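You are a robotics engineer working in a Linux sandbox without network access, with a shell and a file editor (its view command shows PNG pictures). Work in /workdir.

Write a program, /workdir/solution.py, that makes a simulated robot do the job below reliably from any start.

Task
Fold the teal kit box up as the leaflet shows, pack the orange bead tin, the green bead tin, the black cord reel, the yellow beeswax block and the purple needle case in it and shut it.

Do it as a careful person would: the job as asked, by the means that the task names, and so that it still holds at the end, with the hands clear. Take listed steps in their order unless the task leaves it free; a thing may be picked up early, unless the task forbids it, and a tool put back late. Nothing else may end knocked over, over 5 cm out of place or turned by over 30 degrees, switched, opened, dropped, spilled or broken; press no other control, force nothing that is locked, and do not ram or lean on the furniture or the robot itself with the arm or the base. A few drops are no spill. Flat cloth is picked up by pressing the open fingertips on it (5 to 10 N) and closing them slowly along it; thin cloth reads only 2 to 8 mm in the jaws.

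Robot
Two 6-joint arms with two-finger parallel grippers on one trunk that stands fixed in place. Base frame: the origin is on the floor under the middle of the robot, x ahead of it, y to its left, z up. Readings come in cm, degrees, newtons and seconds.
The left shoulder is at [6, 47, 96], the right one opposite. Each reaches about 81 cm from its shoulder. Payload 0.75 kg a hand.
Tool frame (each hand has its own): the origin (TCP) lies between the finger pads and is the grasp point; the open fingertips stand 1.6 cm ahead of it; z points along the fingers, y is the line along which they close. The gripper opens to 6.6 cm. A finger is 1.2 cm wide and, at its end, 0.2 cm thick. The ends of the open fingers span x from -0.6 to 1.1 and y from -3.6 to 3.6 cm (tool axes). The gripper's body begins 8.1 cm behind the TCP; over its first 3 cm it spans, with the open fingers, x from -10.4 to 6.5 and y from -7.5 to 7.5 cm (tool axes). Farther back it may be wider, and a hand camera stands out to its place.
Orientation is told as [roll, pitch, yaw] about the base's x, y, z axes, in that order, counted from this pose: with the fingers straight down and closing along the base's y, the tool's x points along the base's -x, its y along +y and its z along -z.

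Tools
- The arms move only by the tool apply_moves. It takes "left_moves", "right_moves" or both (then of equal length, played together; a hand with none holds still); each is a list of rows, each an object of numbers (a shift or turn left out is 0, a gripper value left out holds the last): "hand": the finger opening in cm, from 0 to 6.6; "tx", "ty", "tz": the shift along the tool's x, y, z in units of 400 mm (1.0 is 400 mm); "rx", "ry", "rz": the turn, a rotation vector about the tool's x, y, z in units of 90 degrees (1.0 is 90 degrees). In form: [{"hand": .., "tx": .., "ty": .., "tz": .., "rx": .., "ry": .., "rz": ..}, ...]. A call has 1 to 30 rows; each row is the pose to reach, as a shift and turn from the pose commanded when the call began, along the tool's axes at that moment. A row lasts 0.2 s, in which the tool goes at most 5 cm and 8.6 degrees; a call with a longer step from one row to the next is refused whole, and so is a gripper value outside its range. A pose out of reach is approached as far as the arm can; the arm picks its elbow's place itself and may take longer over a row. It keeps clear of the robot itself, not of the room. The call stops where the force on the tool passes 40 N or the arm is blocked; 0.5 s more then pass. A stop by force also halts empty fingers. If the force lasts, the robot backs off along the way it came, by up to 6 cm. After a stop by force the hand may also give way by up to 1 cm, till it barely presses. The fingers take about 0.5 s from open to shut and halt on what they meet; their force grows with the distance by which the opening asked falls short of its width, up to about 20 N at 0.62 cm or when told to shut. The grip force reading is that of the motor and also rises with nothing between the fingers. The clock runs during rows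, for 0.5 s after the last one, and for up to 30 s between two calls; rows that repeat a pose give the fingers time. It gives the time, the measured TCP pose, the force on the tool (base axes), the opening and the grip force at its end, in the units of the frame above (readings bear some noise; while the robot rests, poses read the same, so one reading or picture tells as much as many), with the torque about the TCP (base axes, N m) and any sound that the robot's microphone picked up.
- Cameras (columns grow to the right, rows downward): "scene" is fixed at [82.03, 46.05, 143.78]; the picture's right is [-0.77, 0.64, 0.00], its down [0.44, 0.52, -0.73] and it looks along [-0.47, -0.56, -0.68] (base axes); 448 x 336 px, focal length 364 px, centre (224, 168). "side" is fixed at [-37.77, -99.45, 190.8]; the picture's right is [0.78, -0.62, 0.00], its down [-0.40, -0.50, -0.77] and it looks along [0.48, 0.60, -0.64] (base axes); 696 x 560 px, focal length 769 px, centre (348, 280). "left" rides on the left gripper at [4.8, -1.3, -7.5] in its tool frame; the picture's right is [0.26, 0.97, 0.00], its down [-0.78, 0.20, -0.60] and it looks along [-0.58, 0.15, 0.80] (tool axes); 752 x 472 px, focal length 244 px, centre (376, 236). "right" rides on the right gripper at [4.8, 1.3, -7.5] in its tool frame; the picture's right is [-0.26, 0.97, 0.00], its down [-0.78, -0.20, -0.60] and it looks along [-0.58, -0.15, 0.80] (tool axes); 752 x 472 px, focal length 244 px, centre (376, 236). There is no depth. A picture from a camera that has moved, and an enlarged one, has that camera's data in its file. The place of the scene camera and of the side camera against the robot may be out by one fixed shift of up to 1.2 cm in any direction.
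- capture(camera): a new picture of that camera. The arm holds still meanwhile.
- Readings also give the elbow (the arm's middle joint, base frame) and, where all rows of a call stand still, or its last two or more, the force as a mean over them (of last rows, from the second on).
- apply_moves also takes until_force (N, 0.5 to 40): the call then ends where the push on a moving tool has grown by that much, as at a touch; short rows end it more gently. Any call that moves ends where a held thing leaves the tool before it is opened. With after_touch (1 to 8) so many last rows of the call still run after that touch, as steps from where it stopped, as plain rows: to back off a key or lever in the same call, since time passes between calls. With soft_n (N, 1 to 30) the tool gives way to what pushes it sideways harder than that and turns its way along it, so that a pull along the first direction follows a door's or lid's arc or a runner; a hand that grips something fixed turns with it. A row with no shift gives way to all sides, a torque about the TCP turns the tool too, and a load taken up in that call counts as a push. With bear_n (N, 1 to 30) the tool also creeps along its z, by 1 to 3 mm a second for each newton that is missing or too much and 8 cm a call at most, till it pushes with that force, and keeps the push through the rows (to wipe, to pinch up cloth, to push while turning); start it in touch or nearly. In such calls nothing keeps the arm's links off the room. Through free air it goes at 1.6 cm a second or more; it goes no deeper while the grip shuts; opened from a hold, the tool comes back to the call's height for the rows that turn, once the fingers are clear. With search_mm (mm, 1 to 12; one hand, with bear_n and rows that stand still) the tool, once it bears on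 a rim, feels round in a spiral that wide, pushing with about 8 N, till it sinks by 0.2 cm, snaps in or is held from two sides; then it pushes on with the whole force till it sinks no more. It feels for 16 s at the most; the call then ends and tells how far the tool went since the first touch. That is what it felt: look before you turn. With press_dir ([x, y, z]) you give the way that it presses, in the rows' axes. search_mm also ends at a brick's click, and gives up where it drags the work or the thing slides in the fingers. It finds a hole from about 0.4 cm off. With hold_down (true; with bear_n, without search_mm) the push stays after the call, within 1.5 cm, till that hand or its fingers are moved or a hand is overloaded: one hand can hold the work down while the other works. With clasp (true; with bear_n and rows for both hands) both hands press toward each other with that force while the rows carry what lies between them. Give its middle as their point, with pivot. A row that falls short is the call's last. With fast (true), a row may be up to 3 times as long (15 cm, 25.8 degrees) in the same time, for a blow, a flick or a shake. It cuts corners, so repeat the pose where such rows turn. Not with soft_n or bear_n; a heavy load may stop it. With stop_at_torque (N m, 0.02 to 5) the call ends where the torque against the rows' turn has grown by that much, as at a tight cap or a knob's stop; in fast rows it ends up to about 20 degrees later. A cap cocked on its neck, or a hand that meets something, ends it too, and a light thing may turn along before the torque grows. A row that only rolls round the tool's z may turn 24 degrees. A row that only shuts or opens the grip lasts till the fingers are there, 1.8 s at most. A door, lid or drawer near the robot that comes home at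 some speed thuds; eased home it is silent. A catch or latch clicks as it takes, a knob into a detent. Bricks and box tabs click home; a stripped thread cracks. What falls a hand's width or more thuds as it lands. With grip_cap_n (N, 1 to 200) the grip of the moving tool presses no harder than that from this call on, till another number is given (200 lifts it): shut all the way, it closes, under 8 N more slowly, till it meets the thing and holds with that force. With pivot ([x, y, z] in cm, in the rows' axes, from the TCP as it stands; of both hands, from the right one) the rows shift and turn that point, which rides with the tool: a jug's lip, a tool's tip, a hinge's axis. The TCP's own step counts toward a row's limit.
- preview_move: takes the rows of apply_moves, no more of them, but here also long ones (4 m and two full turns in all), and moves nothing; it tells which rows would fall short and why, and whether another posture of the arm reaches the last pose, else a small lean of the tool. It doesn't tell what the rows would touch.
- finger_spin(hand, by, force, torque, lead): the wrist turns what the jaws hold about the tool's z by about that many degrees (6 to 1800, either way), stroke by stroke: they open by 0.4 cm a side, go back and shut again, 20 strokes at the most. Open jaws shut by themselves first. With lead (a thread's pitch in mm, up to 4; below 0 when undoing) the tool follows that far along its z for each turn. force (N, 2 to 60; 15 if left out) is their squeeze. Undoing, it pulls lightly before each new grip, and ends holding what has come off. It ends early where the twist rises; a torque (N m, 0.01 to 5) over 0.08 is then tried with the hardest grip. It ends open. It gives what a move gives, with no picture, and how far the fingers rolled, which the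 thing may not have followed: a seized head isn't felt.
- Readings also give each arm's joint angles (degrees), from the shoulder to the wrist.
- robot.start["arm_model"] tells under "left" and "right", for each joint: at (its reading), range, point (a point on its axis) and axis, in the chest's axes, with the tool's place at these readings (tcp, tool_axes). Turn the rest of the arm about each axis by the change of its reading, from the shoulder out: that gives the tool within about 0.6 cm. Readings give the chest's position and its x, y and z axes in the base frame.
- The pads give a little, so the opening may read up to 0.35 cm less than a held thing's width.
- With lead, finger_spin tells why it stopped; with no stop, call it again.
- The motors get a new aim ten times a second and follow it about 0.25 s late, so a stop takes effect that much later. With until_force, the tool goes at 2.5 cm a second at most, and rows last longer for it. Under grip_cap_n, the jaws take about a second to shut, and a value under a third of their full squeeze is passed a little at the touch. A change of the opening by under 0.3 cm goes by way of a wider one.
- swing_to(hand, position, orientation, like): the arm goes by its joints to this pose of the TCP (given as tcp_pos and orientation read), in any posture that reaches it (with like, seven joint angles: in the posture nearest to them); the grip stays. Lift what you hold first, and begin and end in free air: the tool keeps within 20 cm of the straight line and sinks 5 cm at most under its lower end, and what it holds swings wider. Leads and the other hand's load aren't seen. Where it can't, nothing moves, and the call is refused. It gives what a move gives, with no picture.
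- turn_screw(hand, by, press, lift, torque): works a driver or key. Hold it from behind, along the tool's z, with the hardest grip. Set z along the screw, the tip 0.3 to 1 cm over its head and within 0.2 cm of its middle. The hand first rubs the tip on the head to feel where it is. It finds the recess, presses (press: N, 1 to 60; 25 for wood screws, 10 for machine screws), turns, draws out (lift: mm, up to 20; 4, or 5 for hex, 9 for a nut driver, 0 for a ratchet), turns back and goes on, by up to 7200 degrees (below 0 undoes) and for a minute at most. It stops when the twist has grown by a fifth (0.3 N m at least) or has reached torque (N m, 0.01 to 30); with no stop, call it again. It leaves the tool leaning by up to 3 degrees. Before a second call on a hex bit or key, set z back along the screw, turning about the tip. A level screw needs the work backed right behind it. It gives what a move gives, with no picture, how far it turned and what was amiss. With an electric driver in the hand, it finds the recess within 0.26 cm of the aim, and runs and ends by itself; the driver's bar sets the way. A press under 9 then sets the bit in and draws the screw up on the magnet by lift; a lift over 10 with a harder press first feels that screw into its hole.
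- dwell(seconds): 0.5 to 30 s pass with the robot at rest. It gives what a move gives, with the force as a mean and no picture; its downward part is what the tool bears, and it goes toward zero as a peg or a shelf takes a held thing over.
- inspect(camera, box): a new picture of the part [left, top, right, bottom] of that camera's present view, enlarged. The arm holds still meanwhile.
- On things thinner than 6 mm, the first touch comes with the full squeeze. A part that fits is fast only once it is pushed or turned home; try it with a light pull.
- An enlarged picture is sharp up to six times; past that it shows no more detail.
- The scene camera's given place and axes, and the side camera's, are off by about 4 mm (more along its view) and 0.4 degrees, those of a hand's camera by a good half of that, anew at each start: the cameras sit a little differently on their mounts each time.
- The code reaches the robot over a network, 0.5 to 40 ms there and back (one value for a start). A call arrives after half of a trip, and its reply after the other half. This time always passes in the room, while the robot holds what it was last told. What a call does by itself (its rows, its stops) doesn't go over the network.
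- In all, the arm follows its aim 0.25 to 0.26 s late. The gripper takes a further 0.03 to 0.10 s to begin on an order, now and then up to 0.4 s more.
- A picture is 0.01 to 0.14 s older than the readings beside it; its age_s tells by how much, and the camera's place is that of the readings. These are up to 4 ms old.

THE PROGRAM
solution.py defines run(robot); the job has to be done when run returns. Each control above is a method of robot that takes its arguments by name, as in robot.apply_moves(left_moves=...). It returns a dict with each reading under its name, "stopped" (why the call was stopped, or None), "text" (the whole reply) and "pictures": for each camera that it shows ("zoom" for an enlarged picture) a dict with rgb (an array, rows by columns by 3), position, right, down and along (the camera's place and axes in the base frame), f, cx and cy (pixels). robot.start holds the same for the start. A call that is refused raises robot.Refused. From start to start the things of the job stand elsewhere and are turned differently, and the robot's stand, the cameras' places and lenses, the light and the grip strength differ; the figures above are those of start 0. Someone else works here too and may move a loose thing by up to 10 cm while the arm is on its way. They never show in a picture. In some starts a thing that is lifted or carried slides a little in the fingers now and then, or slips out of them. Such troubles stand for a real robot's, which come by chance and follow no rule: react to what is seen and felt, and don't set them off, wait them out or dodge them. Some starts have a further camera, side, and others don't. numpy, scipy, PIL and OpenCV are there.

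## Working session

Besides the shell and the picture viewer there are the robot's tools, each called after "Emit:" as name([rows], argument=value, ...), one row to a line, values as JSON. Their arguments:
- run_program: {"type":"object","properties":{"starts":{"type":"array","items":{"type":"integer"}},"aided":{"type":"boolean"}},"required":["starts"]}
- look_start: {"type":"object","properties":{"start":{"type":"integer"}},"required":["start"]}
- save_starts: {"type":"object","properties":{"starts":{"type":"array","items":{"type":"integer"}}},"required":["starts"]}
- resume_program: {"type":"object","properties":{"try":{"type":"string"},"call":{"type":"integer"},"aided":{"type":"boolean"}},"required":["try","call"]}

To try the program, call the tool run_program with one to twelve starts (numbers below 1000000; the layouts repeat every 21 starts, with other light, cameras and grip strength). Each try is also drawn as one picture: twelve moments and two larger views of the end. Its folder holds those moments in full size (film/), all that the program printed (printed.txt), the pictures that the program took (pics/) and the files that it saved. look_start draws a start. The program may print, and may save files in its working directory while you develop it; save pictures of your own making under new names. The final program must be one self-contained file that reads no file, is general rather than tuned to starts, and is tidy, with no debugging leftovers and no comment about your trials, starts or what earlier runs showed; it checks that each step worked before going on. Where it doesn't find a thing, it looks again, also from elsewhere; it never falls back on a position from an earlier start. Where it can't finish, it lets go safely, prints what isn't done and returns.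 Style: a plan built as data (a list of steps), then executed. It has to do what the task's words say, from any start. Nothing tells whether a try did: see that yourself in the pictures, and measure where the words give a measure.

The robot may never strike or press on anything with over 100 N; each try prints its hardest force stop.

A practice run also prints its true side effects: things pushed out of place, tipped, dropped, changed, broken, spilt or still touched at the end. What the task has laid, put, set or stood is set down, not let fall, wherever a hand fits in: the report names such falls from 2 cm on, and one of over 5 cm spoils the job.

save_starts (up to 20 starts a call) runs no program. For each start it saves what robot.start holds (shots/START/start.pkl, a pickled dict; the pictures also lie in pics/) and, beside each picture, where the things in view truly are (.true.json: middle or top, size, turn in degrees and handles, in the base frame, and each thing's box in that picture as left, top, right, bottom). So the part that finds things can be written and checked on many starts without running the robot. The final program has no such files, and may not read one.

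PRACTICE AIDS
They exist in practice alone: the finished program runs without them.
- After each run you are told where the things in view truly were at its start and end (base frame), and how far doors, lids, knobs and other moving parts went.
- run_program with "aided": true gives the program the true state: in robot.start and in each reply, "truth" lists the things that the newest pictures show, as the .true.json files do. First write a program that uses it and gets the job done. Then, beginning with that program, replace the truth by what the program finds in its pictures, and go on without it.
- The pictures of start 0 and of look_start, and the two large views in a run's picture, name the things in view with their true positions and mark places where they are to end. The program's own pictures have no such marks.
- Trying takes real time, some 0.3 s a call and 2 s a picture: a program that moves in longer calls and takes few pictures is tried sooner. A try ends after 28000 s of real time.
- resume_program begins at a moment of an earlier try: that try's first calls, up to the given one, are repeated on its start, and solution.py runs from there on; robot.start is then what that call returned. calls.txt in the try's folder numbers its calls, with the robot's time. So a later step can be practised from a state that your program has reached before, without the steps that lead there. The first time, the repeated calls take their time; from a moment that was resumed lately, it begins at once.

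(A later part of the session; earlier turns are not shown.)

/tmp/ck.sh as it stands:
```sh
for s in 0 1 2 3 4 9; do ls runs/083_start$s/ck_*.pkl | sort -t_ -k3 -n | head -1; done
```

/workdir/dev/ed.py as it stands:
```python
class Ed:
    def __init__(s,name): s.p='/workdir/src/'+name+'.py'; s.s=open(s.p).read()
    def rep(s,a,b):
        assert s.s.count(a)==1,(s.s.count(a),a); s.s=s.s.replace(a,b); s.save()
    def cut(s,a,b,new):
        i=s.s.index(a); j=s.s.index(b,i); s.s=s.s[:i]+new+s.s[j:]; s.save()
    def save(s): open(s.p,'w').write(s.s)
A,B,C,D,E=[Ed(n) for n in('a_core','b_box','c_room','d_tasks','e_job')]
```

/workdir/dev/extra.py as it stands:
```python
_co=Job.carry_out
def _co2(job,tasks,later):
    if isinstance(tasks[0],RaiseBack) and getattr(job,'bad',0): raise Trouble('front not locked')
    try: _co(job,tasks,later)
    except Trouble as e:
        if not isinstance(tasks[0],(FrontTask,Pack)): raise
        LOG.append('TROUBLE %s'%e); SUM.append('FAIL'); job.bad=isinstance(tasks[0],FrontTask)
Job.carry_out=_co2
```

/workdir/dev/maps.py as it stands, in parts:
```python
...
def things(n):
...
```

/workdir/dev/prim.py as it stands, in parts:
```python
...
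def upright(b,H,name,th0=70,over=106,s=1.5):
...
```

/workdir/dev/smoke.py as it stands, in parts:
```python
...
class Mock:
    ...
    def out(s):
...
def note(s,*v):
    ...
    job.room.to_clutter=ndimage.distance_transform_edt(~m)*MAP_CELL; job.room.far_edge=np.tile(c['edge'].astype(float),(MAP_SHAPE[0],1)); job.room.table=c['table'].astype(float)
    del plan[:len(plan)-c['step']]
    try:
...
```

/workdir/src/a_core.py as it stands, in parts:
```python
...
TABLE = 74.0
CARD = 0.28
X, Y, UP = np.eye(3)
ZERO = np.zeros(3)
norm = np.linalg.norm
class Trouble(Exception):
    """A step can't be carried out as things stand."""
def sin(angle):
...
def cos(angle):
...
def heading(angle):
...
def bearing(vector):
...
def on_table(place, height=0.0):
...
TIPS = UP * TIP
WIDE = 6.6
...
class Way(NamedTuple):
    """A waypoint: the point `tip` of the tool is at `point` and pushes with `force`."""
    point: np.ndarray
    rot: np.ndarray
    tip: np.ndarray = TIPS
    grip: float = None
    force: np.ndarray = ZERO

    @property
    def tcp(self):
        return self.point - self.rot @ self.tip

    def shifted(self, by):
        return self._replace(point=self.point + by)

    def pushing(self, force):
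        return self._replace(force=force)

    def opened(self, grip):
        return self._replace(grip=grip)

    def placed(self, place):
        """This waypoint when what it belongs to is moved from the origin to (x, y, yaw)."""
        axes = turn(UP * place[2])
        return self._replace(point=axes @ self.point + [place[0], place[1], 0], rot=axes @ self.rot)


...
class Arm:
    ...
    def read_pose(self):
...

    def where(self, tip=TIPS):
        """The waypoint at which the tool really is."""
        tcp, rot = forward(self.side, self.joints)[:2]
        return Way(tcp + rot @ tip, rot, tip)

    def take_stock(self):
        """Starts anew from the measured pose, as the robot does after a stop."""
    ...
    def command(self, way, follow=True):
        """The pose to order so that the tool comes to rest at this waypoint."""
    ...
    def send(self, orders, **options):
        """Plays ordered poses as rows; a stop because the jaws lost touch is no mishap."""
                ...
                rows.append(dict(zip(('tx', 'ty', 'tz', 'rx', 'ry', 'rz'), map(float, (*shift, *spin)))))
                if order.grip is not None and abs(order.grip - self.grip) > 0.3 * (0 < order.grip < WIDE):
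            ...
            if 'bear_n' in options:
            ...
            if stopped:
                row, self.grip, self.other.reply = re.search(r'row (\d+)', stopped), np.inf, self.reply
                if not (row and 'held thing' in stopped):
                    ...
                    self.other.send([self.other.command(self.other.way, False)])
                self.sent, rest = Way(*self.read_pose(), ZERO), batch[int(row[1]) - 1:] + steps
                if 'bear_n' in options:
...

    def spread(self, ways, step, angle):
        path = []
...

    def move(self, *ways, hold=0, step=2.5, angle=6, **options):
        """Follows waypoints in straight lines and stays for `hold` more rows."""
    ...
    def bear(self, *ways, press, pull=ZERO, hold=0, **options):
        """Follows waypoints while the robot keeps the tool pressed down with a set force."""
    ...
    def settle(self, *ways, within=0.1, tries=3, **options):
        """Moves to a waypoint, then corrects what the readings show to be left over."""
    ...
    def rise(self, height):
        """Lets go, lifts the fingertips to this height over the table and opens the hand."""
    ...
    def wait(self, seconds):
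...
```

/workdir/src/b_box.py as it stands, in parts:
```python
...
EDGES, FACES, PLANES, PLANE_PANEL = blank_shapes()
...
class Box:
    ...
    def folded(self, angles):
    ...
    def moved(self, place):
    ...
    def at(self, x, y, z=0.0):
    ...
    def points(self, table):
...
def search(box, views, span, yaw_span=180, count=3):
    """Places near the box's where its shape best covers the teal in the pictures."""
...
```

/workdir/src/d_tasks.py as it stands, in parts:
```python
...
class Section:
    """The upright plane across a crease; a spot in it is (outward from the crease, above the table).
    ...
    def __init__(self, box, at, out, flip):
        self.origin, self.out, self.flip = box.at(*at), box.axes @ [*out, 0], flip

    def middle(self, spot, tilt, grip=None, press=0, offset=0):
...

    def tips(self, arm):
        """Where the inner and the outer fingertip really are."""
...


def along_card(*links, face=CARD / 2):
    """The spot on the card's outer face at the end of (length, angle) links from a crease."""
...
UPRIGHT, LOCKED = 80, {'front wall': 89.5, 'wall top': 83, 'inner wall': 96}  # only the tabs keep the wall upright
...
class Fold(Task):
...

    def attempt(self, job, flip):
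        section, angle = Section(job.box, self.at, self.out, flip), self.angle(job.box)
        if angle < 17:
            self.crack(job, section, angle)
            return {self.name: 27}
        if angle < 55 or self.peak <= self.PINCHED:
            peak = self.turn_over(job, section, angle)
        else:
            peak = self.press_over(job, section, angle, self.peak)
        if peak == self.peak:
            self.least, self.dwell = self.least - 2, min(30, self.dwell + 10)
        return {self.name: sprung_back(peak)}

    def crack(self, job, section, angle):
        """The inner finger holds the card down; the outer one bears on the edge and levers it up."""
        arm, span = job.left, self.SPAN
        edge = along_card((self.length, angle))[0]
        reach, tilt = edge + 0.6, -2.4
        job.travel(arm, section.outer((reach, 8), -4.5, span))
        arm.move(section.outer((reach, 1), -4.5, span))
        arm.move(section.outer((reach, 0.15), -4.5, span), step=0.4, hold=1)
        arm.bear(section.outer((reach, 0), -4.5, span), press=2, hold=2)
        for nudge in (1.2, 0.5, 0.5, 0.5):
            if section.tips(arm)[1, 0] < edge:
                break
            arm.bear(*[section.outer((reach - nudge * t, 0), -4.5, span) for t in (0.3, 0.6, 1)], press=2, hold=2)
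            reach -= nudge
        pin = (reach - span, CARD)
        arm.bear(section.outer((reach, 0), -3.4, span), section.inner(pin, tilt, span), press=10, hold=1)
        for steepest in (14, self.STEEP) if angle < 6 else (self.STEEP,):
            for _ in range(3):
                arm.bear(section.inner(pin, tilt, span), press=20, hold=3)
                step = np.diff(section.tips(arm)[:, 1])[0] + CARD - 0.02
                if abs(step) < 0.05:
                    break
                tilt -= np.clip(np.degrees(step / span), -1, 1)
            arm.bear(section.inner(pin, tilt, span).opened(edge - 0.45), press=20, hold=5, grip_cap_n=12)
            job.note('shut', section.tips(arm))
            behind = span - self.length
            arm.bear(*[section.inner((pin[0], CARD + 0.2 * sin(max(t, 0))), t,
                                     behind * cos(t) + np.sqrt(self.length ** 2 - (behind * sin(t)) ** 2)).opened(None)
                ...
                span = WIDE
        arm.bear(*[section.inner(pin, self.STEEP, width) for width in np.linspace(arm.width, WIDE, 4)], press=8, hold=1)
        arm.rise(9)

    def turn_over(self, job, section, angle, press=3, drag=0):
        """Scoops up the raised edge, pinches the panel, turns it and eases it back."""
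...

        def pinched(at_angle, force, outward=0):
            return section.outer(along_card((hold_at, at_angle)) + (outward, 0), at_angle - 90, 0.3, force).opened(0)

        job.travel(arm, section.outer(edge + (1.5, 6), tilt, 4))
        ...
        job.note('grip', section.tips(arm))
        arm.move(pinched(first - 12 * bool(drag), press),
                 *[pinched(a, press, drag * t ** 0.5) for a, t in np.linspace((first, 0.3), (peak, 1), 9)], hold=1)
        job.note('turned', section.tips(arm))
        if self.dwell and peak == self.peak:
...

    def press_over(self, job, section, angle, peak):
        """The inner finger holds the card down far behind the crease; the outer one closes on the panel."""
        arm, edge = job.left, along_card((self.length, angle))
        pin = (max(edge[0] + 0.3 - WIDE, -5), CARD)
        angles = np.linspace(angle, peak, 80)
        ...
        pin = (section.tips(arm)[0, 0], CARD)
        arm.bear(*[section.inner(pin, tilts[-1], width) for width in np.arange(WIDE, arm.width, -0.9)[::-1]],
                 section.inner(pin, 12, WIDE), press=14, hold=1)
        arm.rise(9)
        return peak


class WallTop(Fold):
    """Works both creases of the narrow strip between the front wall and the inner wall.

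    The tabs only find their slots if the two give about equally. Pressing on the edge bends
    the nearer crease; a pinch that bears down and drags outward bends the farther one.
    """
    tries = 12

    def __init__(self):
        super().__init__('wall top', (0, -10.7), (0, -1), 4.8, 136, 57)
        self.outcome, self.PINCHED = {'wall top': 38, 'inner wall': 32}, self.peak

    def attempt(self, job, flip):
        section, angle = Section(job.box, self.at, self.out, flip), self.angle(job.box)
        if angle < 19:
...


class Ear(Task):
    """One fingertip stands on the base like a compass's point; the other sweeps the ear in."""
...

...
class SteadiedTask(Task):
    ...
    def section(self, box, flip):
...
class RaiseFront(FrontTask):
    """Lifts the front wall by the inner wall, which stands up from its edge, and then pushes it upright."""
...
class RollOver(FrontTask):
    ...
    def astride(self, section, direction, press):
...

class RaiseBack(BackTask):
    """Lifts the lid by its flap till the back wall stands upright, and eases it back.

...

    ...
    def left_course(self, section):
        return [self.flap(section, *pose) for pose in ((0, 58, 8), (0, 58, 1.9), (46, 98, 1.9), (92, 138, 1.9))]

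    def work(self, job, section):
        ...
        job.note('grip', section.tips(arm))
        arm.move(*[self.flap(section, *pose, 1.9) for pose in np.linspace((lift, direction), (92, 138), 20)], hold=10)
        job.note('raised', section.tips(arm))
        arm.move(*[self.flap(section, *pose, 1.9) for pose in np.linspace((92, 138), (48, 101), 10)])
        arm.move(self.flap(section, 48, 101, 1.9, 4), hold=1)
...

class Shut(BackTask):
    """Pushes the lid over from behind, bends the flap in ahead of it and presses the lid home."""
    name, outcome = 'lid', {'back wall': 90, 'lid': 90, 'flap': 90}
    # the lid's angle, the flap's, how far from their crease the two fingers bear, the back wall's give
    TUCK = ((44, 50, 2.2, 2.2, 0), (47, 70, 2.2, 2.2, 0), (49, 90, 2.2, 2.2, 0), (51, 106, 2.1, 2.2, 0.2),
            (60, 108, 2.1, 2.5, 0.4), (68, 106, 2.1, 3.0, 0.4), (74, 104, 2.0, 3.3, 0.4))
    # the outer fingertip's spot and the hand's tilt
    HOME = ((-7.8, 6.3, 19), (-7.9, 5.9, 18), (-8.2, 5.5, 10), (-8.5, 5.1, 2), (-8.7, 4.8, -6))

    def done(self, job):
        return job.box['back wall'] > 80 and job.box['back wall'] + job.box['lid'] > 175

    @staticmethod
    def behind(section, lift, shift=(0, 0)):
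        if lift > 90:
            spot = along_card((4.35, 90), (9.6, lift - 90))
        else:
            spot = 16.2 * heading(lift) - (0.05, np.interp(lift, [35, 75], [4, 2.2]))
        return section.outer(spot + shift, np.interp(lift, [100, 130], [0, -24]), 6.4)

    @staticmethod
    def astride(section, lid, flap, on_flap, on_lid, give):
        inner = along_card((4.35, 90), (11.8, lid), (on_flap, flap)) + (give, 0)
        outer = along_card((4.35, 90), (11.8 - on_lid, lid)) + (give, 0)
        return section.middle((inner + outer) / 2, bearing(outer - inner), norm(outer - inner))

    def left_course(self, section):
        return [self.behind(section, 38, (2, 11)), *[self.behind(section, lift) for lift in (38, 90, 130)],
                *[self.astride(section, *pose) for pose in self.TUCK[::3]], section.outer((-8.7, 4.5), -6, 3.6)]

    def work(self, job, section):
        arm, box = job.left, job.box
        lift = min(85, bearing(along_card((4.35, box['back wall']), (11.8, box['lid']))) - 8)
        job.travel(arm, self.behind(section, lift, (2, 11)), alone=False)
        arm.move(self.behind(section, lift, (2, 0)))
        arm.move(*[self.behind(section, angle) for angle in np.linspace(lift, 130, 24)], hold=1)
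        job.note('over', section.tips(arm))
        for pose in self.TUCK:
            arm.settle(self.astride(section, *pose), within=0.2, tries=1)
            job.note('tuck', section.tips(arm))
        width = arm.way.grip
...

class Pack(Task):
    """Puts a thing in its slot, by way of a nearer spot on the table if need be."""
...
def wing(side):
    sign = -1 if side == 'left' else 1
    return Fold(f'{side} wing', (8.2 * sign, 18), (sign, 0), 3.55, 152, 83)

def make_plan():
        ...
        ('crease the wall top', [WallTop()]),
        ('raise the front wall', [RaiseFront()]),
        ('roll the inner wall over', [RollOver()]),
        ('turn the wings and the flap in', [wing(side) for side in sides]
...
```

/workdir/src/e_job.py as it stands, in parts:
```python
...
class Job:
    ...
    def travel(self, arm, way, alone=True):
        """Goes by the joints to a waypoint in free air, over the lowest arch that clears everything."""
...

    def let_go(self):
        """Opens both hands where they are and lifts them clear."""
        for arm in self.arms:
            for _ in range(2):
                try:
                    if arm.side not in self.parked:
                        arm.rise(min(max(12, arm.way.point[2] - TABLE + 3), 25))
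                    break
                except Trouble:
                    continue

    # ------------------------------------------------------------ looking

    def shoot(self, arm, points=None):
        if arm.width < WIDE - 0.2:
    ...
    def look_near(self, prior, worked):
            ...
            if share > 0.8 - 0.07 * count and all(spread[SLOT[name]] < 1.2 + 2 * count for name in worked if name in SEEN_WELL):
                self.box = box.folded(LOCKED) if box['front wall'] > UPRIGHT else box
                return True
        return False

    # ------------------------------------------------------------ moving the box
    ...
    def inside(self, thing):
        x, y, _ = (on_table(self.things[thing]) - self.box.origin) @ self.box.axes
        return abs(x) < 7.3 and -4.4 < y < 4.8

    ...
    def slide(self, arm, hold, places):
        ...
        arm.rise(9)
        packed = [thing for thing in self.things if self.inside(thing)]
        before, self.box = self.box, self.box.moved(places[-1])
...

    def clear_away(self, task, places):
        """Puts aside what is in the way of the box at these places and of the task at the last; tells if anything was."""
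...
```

```bash
cd /workdir && cp -r src dev/src_087 && cat > /tmp/e1.py <<'EOF'
from ed import *
# --- arm: restore the other hand's push by its force reading
A.rep('''    def where(self, tip=TIPS):''','''    @property
    def load(self):
        return self.reply[self.side + '_contact_force'][2]

    def where(self, tip=TIPS):''')
A.cut('''                row, self.grip, self.other.reply = re.search''','''                self.sent, rest = Way(*self.read_pose()''','''                row, load = re.search(r'row (\\d+)', stopped), self.other.load
                self.grip, self.other.reply = np.inf, self.reply
                if not (row and 'held thing' in stopped):
                    self.take_stock()
                    self.other.take_stock()
                    raise Trouble(stopped)
                self.other.press_again(load)
''')
A.rep('''    def spread(self, ways, step, angle):''','''    def press_again(self, load):
        """Takes up its push again after a stop of the other arm has ended it."""
        self.sent = Way(*self.read_pose(), ZERO)
        for count in range(2 * (norm(self.way.force) > 1)):
            if count and self.load > load - 3:
                break
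            self.sent = self.sent.shifted(UP * count * min(1.5, (load - self.load) / 7))
            self.send([self.command(self.way, False)] * 2)

    def spread(self, ways, step, angle):''')
# --- section
D.rep('''        self.origin, self.out, self.flip = box.at(*at), box.axes @ [*out, 0], flip
''','''        self.box, self.origin, self.out, self.flip = box, box.at(*at), box.axes @ [*out, 0], flip
''')
D.rep('''    def tips(self, arm):''','''    def astride(self, inner, outer, press=0):
        line = np.subtract(outer, inner)
        return self.middle(inner + line / 2, bearing(line), norm(line), press)

    def tips(self, arm):''')
# --- gentler release
D.rep('''        arm.bear(*[section.inner(pin, self.STEEP, width) for width in np.linspace(arm.width, WIDE, 4)], press=8, hold=1)
''','''        arm.bear(arm.way.opened(None), press=5, hold=3)
        arm.bear(*[section.inner(pin, self.STEEP, width) for width in np.linspace(arm.width, WIDE, 6)], press=5)
''')
D.rep('''        arm.bear(*[section.inner(pin, tilts[-1], width) for width in np.arange(WIDE, arm.width, -0.9)[::-1]],
                 section.inner(pin, 12, WIDE), press=14, hold=1)
''','''        arm.bear(arm.way.opened(None), press=10, hold=2)
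        arm.bear(*[section.inner(pin, tilts[-1], width) for width in np.arange(WIDE, arm.width, -0.6)[::-1]],
                 section.inner(pin, 12, WIDE), press=10, hold=1)
''')
D.rep("def turn_over(self, job, section, angle, press=3, drag=0):","def turn_over(self, job, section, angle):")
D.rep('''        def pinched(at_angle, force, outward=0):
            return section.outer(along_card((hold_at, at_angle)) + (outward, 0), at_angle - 90, 0.3, force).opened(0)
''','''        def pinched(at_angle, force):
            return section.outer(along_card((hold_at, at_angle)), at_angle - 90, 0.3, force).opened(0)
''')
D.rep('''        arm.move(pinched(first - 12 * bool(drag), press),
                 *[pinched(a, press, drag * t ** 0.5) for a, t in np.linspace((first, 0.3), (peak, 1), 9)], hold=1)
''','''        arm.move(*[pinched(a, 3) for a in np.linspace(first, peak, 9)], hold=1)
''')
D.rep("peak = self.press_over(job, section, angle, self.peak)","peak = self.press_over(job, section, angle)")
D.rep('''    def press_over(self, job, section, angle, peak):''','''    def press_over(self, job, section, angle):''')
D.rep('''        arm, edge = job.left, along_card((self.length, angle))
        pin = (max''','''        arm, edge, peak = job.left, along_card((self.length, angle)), self.peak
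        pin = (max''')
D.cut('class WallTop(Fold):','class Ear(Task):','''class WallTop(Fold):
    """Cracks the crease above the front wall, so that a fingertip fits under the inner wall."""

    def __init__(self):
        super().__init__('wall top', (0, -10.7), (0, -1), 4.8, 50, 16)
        self.outcome = {'wall top': 20, 'inner wall': 0}

    def attempt(self, job, flip):
        angle = self.angle(job.box)
        self.crack(job, Section(job.box, self.at, self.out, flip), angle)
        return {'wall top': 10 + angle, 'inner wall': 0}


''')
D.cut('''    def attempt(self, job, flip):
        hold = self.hold(job.box)''','class RaiseBack(BackTask):','''    def attempt(self, job, flip):
        arm, hold = job.right, self.hold(job.box)
        job.travel(arm, hold.shifted(UP * 4 - 3 * hold.rot[:, 2]))
        for _ in range(3):
            arm.settle(hold.shifted(UP * 0.8), within=0.08, tries=4)
            arm.move(hold.pushing(-UP * self.PRESS), hold=2)
            job.note('hold', arm.where(hold.tip).point - hold.point, arm.load)
            if arm.where(hold.tip).point[2] > hold.point[2] - 0.8:
                break
            arm.move(hold.shifted(UP * 0.8))
            hold = hold.shifted(job.box.axes @ Y * 0.45)
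        expected = self.work(job, self.section(job.box, flip))
        self.leave(job)
        return expected or self.outcome

    @staticmethod
    def leave(job, distance=3):
        """Takes the right hand off the box, if it is still there."""
        hold = job.right.way
        if hold.force.any():
            hold = hold.pushing(ZERO)
            job.right.move(hold.shifted(UP * 1.2), hold.shifted(UP * 3 - distance * hold.rot[:, 2]), step=4)


class RollOver(SteadiedTask):
    """Pushes the front wall upright, rolls the inner wall over the ears and squeezes its tabs into their slots."""
    name, outcome, tries = 'inner wall', LOCKED, 7
    CREASE, HOLD_AT, SLANT, PRESS = (0, -6.4), (0, 3.4, CARD), -38, 17
    HINGE, LEAN, DEPTH = np.array([-0.45, 4.75]), -52, 0.6

    def done(self, job):
        return job.box['front wall'] > UPRIGHT

    def left_course(self, section):
        return [*self.sweep(section, 0, 20)[::3], section.outer((0, 3.4), self.LEAN, WIDE),
                *[section.outer((0, height), 0, 3) for height in (self.DEPTH, 10)]]

    def sweep(self, section, wall, top):
        """Waypoints on which the inner fingertip gets under the inner wall and takes the front wall up by it."""
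        edge = along_card((4.3, wall), (5.1, top))
        low = max(0.6, edge[1] - 2.6)
        ways = [section.inner((edge[0] + shift, low + rise), -43, 0.4) for shift, rise in ((2.4, 7), (2, 1.5), (1.5, 0), (-1.2, 0))]
        for angle in np.linspace(wall + 4, 90, 12):
            way = section.inner(along_card((4.3, angle), (3.4, top + 16)), np.interp(angle, [0, 40], [-43, self.LEAN]),
                                np.interp(angle, [50, 90], [0.4, 4.2]))
            ways.append(way.pushing(3 * (UP * cos(angle + top + 16) - section.out * sin(angle + top + 16))))
        return ways

    def shove(self, section, wall):
        """Waypoints on which the outer fingertip pushes a half-raised front wall upright."""
        spot, fingers = along_card((3.4, wall)), heading(90 + self.LEAN)
        return [*[section.outer(spot + shift, self.LEAN, WIDE) for shift in ((1.2, 0) + 6 * fingers, (1.2, 0))],
                *[section.outer(along_card((3.4, angle)), self.LEAN, WIDE).pushing(-section.out * (angle - 30) / 15)
                  for angle in np.linspace(wall, 90, 9)]]

    def rolling(self, section, direction, press):
        """The outer fingertip is on the front wall, the inner one on the inner wall, which points in a direction."""
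        inner = self.HINGE + 3 * heading(direction)
        outer = np.array([0.05, np.interp(direction, [160, 195, 235], [3.3, 2.2, 1.7])])
        return section.inner(inner, min(-8, bearing(outer - inner)), norm(outer - inner), press)

    def work(self, job, section):
        arm, press, wall, top = job.left, 3, job.box['front wall'], job.box['wall top'] + job.box['inner wall']
        ways = self.shove(section, wall) if wall > 36 and top > 58 else self.sweep(section, wall, min(top, 70))
        job.travel(arm, ways[0], alone=False)
        arm.move(*ways[1:4], step=1, hold=1)
        job.note('under', section.tips(arm))
        arm.move(*ways[4:8], step=1, hold=1)
        job.note('lifted', section.tips(arm))
        arm.move(*ways[8:], step=1, hold=2)
        job.note('upright', section.tips(arm))
        arm.move(self.rolling(section, 160, 3).pushing(-section.out * 3 - UP * 3), step=0.5, angle=4, hold=1)
        for _ in range(14):
            direction = bearing(section.tips(arm)[0] - self.HINGE) % 360
            job.note('roll', direction, press, section.tips(arm))
            if direction > 225:
                break
            arm.move(self.rolling(section, direction + 13, press), step=0.5, angle=4, hold=1)
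            press = min(20, press + 3 * (bearing(section.tips(arm)[0] - self.HINGE) % 360 < direction + 8))
        return self.lock(job, section)

    def lock(self, job, section):
        """Rocks the squeezing hand, which lifts the tabs over the base till they drop into their slots."""
        arm = job.left
        arm.heard.clear()

        def clicks():
            return ' '.join(arm.heard).count('click')

        def squeezing(tilt, press, pull=0):
            way = section.outer((0.05, self.DEPTH), tilt, max(0.8, arm.width - 0.4)).opened(0)
            return way.pushing(section.out * pull - UP * press)

        arm.settle(section.outer((0.05, self.DEPTH), -5, 2.55, 4), within=0.3, tries=1, grip_cap_n=200)
        job.note('narrow', section.tips(arm))
        arm.move(squeezing(0, 2), hold=3)
        job.note('squeeze', section.tips(arm))
        for count in range(12):
            if clicks() > 1:
                break
            if arm.width > 1.1:
                arm.move(squeezing(-19, 3, min(7, 3 + count)), angle=4, hold=3 + count, grip_cap_n=200)
                job.note('lift', section.tips(arm))
                arm.move(squeezing(0, 3, min(7, 3 + count)), angle=4, hold=2)
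            else:
                arm.move(squeezing(-3, 0), hold=3, grip_cap_n=7)
                job.note('ease', section.tips(arm))
                arm.move(squeezing(3, 8), angle=2, hold=3)
            job.note('rock', section.tips(arm))
        arm.move(section.middle((-0.45, self.DEPTH + 0.4), 0, 4), hold=1, grip_cap_n=200)
        arm.rise(12)
        return self.outcome if clicks() else {'front wall': 52, 'wall top': 50, 'inner wall': 40}


class BackTask(SteadiedTask):
    CREASE, HOLD_AT, SLANT, PRESS = (-2.5, 6.4), (5.6, -5.95, 4.5), 54, 12


''')
D.rep("(46, 98, 1.9), (92, 138, 1.9))]","(46, 98, 1.9), (100, 140, 1.9))]")
D.rep("np.linspace((lift, direction), (92, 138), 20)], hold=10)","np.linspace((lift, direction), (100, 140), 20)], hold=6)")
D.rep("np.linspace((92, 138), (48, 101), 10)])","np.linspace((100, 140), (48, 101), 10)])")
D.cut('class Shut(BackTask):','class Pack(Task):','''class Shut(BackTask):
    """Pushes the lid over from behind, pinches the flap in under it, leads it down into the box and presses it home.

    The flap is bent in while the lid stands steep, as the back wall would give way to that later.
    """
    name, outcome = 'lid', {'back wall': 89, 'lid': 93, 'flap': 86}
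    ON_LID, ON_FLAP, BENT, STEEP = 2.6, 2.3, 118, 118
    HOME = (((-11.9, 5.15), (-9.1, 6.0)), ((-12.8, 5.3), (-9.15, 5.4)), ((-12.9, 5.4), (-9.2, 4.6)))

    def done(self, job):
        return job.box['back wall'] > 78 and job.box['back wall'] + job.box['lid'] > 174 and job.box['flap'] > 60

    def spots(self, box, direction, flap):
        """The fingertips' spots on the flap and on the lid, and their crease, with the lid pushed round to a direction."""
        wall, lid = box['back wall'], box['lid']
        wall = min(90, wall + (direction - wall - lid) * 1.15 / (1 + 0.7 * (18 + lid) / (18 + wall)))
        links = (4.35, wall), (11.8, direction - wall)
        return along_card(*links, (self.ON_FLAP, flap)), along_card(*links, (-self.ON_LID, 0)), along_card(*links)

    def behind(self, section, direction, width=WIDE):
        inner, outer, crease = self.spots(section.box, direction, max(35, section.box['flap']))
        tilt = np.interp(direction, [80, 105], [0, max(-48, bearing(outer - inner) - 8)])
        return section.outer(outer if direction > 90 else crease - (0, self.ON_LID), tilt, width)

    def pinch(self, section, direction, flap=BENT):
        way = section.astride(*self.spots(section.box, direction, flap)[:2], press=1.5)
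        return way.opened(way.grip - np.interp(flap, [55, 105], [0, 0.25]))

    def left_course(self, section):
        return [self.behind(section, 46).shifted(UP * 9), *[self.behind(section, angle) for angle in (46, 80, 105, self.STEEP)],
                *[self.pinch(section, angle) for angle in (self.STEEP, 144, 168)], section.astride(*self.HOME[-1])]

    def bend_flap(self, job, section, direction):
        """Gets the flap and the lid between the fingertips, bent so far that they don't slip out."""
        arm, first = job.left, self.behind(section, direction)
        for count in range(3):
            arm.settle(first, within=0.15, tries=2)
            job.note('over', section.tips(arm))
            ways = [self.pinch(section, direction, flap) for flap in np.linspace(section.box['flap'], self.BENT, 200)]
            ways = [min(ways, key=lambda way: abs(way.grip - grip)) for grip in np.arange(ways[-1].grip, ways[0].grip, 0.34)[::-1]]
            arm.move(self.behind(section, direction, ways[0].grip + 0.7), hold=1)
            for way in ways:
                arm.move(way.shifted(-UP * 0.2 * count), hold=1)
                job.note('bend', section.tips(arm))
            if arm.squeeze > 2.5:
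                return
        raise Trouble('the flap slips from the fingers')

    def lead(self, job, section, first, last):
        arm = job.left
        arm.settle(*[self.pinch(section, angle).opened(None) for angle in np.linspace(first, last, 7)], within=0.25, tries=1)
        job.note('lead', last, section.tips(arm))
        if arm.squeeze < 1.5 or norm(arm.where().point - arm.way.point) > 1:
            raise Trouble("the lid doesn't follow the fingers")

    def work(self, job, section):
        arm, first = job.left, job.box['back wall'] + job.box['lid']
        steep, start = max(self.STEEP, first + 8), self.behind(section, first).shifted(section.out * 1.4)
        job.travel(arm, start.shifted(-10 * start.rot[:, 2]), alone=False)
        arm.move(start, *[self.behind(section, angle) for angle in np.linspace(first, steep, 20)])
        self.bend_flap(job, section, steep)
        self.lead(job, section, steep, 132)
        self.lead(job, section, 132, 144)
        self.leave(job, 13)
        self.lead(job, section, 144, 158)
        self.lead(job, section, 158, 168)
        for spots in self.HOME:
            arm.settle(section.astride(*spots, press=4), within=0.25, tries=1)
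            job.note('home', section.tips(arm))
        arm.move(arm.way.shifted(-UP * 0.4).pushing(-UP * 11), hold=2)
        arm.wait(8)
        job.note('pressed', section.tips(arm))
        arm.move(arm.way.shifted(UP * 1.5).pushing(ZERO), hold=1)
        arm.rise(18)


''')
D.rep("(8.2 * sign, 18), (sign, 0), 3.55, 152, 83)","(8.2 * sign, 18), (sign, 0), 3.55, 159, 87)")
D.rep('''        ('raise the front wall', [RaiseFront()]),
        ('roll the inner wall over', [RollOver()]),''','''        ('raise the front wall and roll the inner wall over', [RollOver()]),''')
# --- job
E.cut('''    def let_go(self):''','''    # ------------------------------------------------------------ looking''','''    def let_go(self):
        """Opens both hands where they are and draws them back clear of the box."""
        top = self.box.points(EDGES)[:, 2].max() - TABLE if self.box else 0
        for arm in self.arms[::-1]:
            for _ in range(2 * (arm.side not in self.parked)):
                try:
                    arm.rise(0)
                    arm.move(arm.way.shifted(-5 * arm.way.rot[:, 2]))
                    arm.rise(max(12, top + 4))
                    break
                except Trouble:
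                    continue

''')
E.rep('''                self.box = box.folded(LOCKED) if box['front wall'] > UPRIGHT else box
                return True
        return False
''','''                self.update(box.folded(LOCKED) if box['front wall'] > UPRIGHT else box)
                return True
        return False

    def update(self, box):
        """Takes a new state of the box; what is packed goes along with it."""
        for thing in filter(self.inside, self.things):
            self.things[thing][:2] = box.at(*(on_table(self.things[thing]) - self.box.origin) @ self.box.axes)[:2]
        self.box = box
''')
E.cut('''        packed = [thing for thing in self.things if self.inside(thing)]''','''    def clear_away''','''        self.update(self.box.moved(places[-1]))

''')
E.rep('''        return abs(x) < 7.3 and -4.4 < y < 4.8''','''        return abs(x) < 7.3 and -4.4 < y < 4.8 and self.box['front wall'] > UPRIGHT''')
EOF
PYTHONPATH=dev python3 /tmp/e1.py && sed -i 's/FrontTask/RollOver/g' dev/extra.py && sed -i "s/names\[0\] in('wall top','front wall'): names=.*/names[0] in('wall top','front wall'): names=['front wall','wall top','inner wall']/" dev/harness.py && sed -i "s/del plan\[:len(plan)-c\['step'\]\]/del plan[:max(0,len(plan)-c['step'])]/" dev/smoke.py && python3 dev/smoke.py $(bash /tmp/ck.sh | head -3) 2>&1 | cut -c1-1500
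```

```text
runs/083_start0/ck_42.pkl [39.  0. 15.] route [42. 14. 50.] 3.1 18.0 1|left side|left side|left side|left side|right side|right side|right side|right side|left front ear|right front ear|left back ear|right back ear|route [ 38.  14. 140.] 3.0 12.7 1|wall top|wall top|inner wall|route [52. 16. 80.] 3.4 10.9 1|left wing|left wing|left wing|left wing|right wing|right wing|right wing|right wing|route [ 56.  22. 120.] 3.0 6.6 1|flap|flap|route [ 36.   8. -40.] 0.8 69.5 3|route [ 36.   8. -40.] 0.8 3.8 1|back wall|yellow beeswax block|yellow beeswax block|purple needle case|purple needle case|orange bead tin|green bead tin|black cord reel|black cord reel|lid {} {'inner wall': 1.8, 'back wall': 2.1, 'lid': 0.0} calls 659 t 1281 cpu 16 

runs/083_start1/ck_42.pkl [  31.   10. -103.] left side|left side|left side|left side|route [  40.   18. -120.] 3.6 13.8 1|right side|right side|right side|right side|left front ear|right front ear|left back ear|right back ear|route [ 44.  16. -50.] 2.5 9.7 1|wall top|wall top|route [ 38.  12. 140.] 1.3 34.6 1|aside orange bead tin 384|route [ 38.  12. 140.] 1.3 24.3 1|inner wall|route [50. 20. 90.] 3.4 10.2 1|left wing|left wing|left wing|left wing|right wing|right wing|right wing|right wing|route [ 56.  22. 120.] 3.0 5.1 1|flap|flap|route [ 36.   6. -40.] 0.8 69.8 3|aside orange bead tin 328|route [ 36.   6. -40.] 0.8 69.8 3|route [ 36.   6. -40.] 0.8 5.7 1|back wall|yellow beeswax block|purple needle case|orange bead tin|green bead tin|black cord reel|black cord reel|lid {} {'inner wall': 1.8, 'back wall': 2.1, 'lid': 0.0} calls 667 t 1306 cpu 19 

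runs/083_start2/ck_42.pkl [56. 19. -5.] route [  46.   24. -130.] 3.2 51.7 1|left side|left side|left side|left side|right side|right side|right side|right side|left front ear|right front ear|left back ear|right back ear|route [  48.   26. -150.] 2.4 3.1 1|wall top|wall top|route [ 38.  18. 140.] 0.9 61.0 1|aside orange bead tin 352|aside yellow beeswax block 192|route [ 38.  18. 140.] 0.9 20.4 1|inner wall|route [ 58.  36. 110.] 2.8 16.7 1|left wing|left wing|left wing|left wing|right wing|right wing|right wing|right wing|flap|flap|route [ 34.  14. -10.] 2.2 37.8 1|aside yellow beeswax block 144|aside orange bead tin 144|route [ 36.  14. -10.] 2.4 37.4 1|back wall|yellow beeswax block|purple needle case|purple needle case|orange bead tin|green bead tin|green bead tin|black cord reel|lid {} {'inner wall': 1.8, 'back wall': 1.6, 'lid': 0.0} calls 701 t 1349 cpu 18 
```

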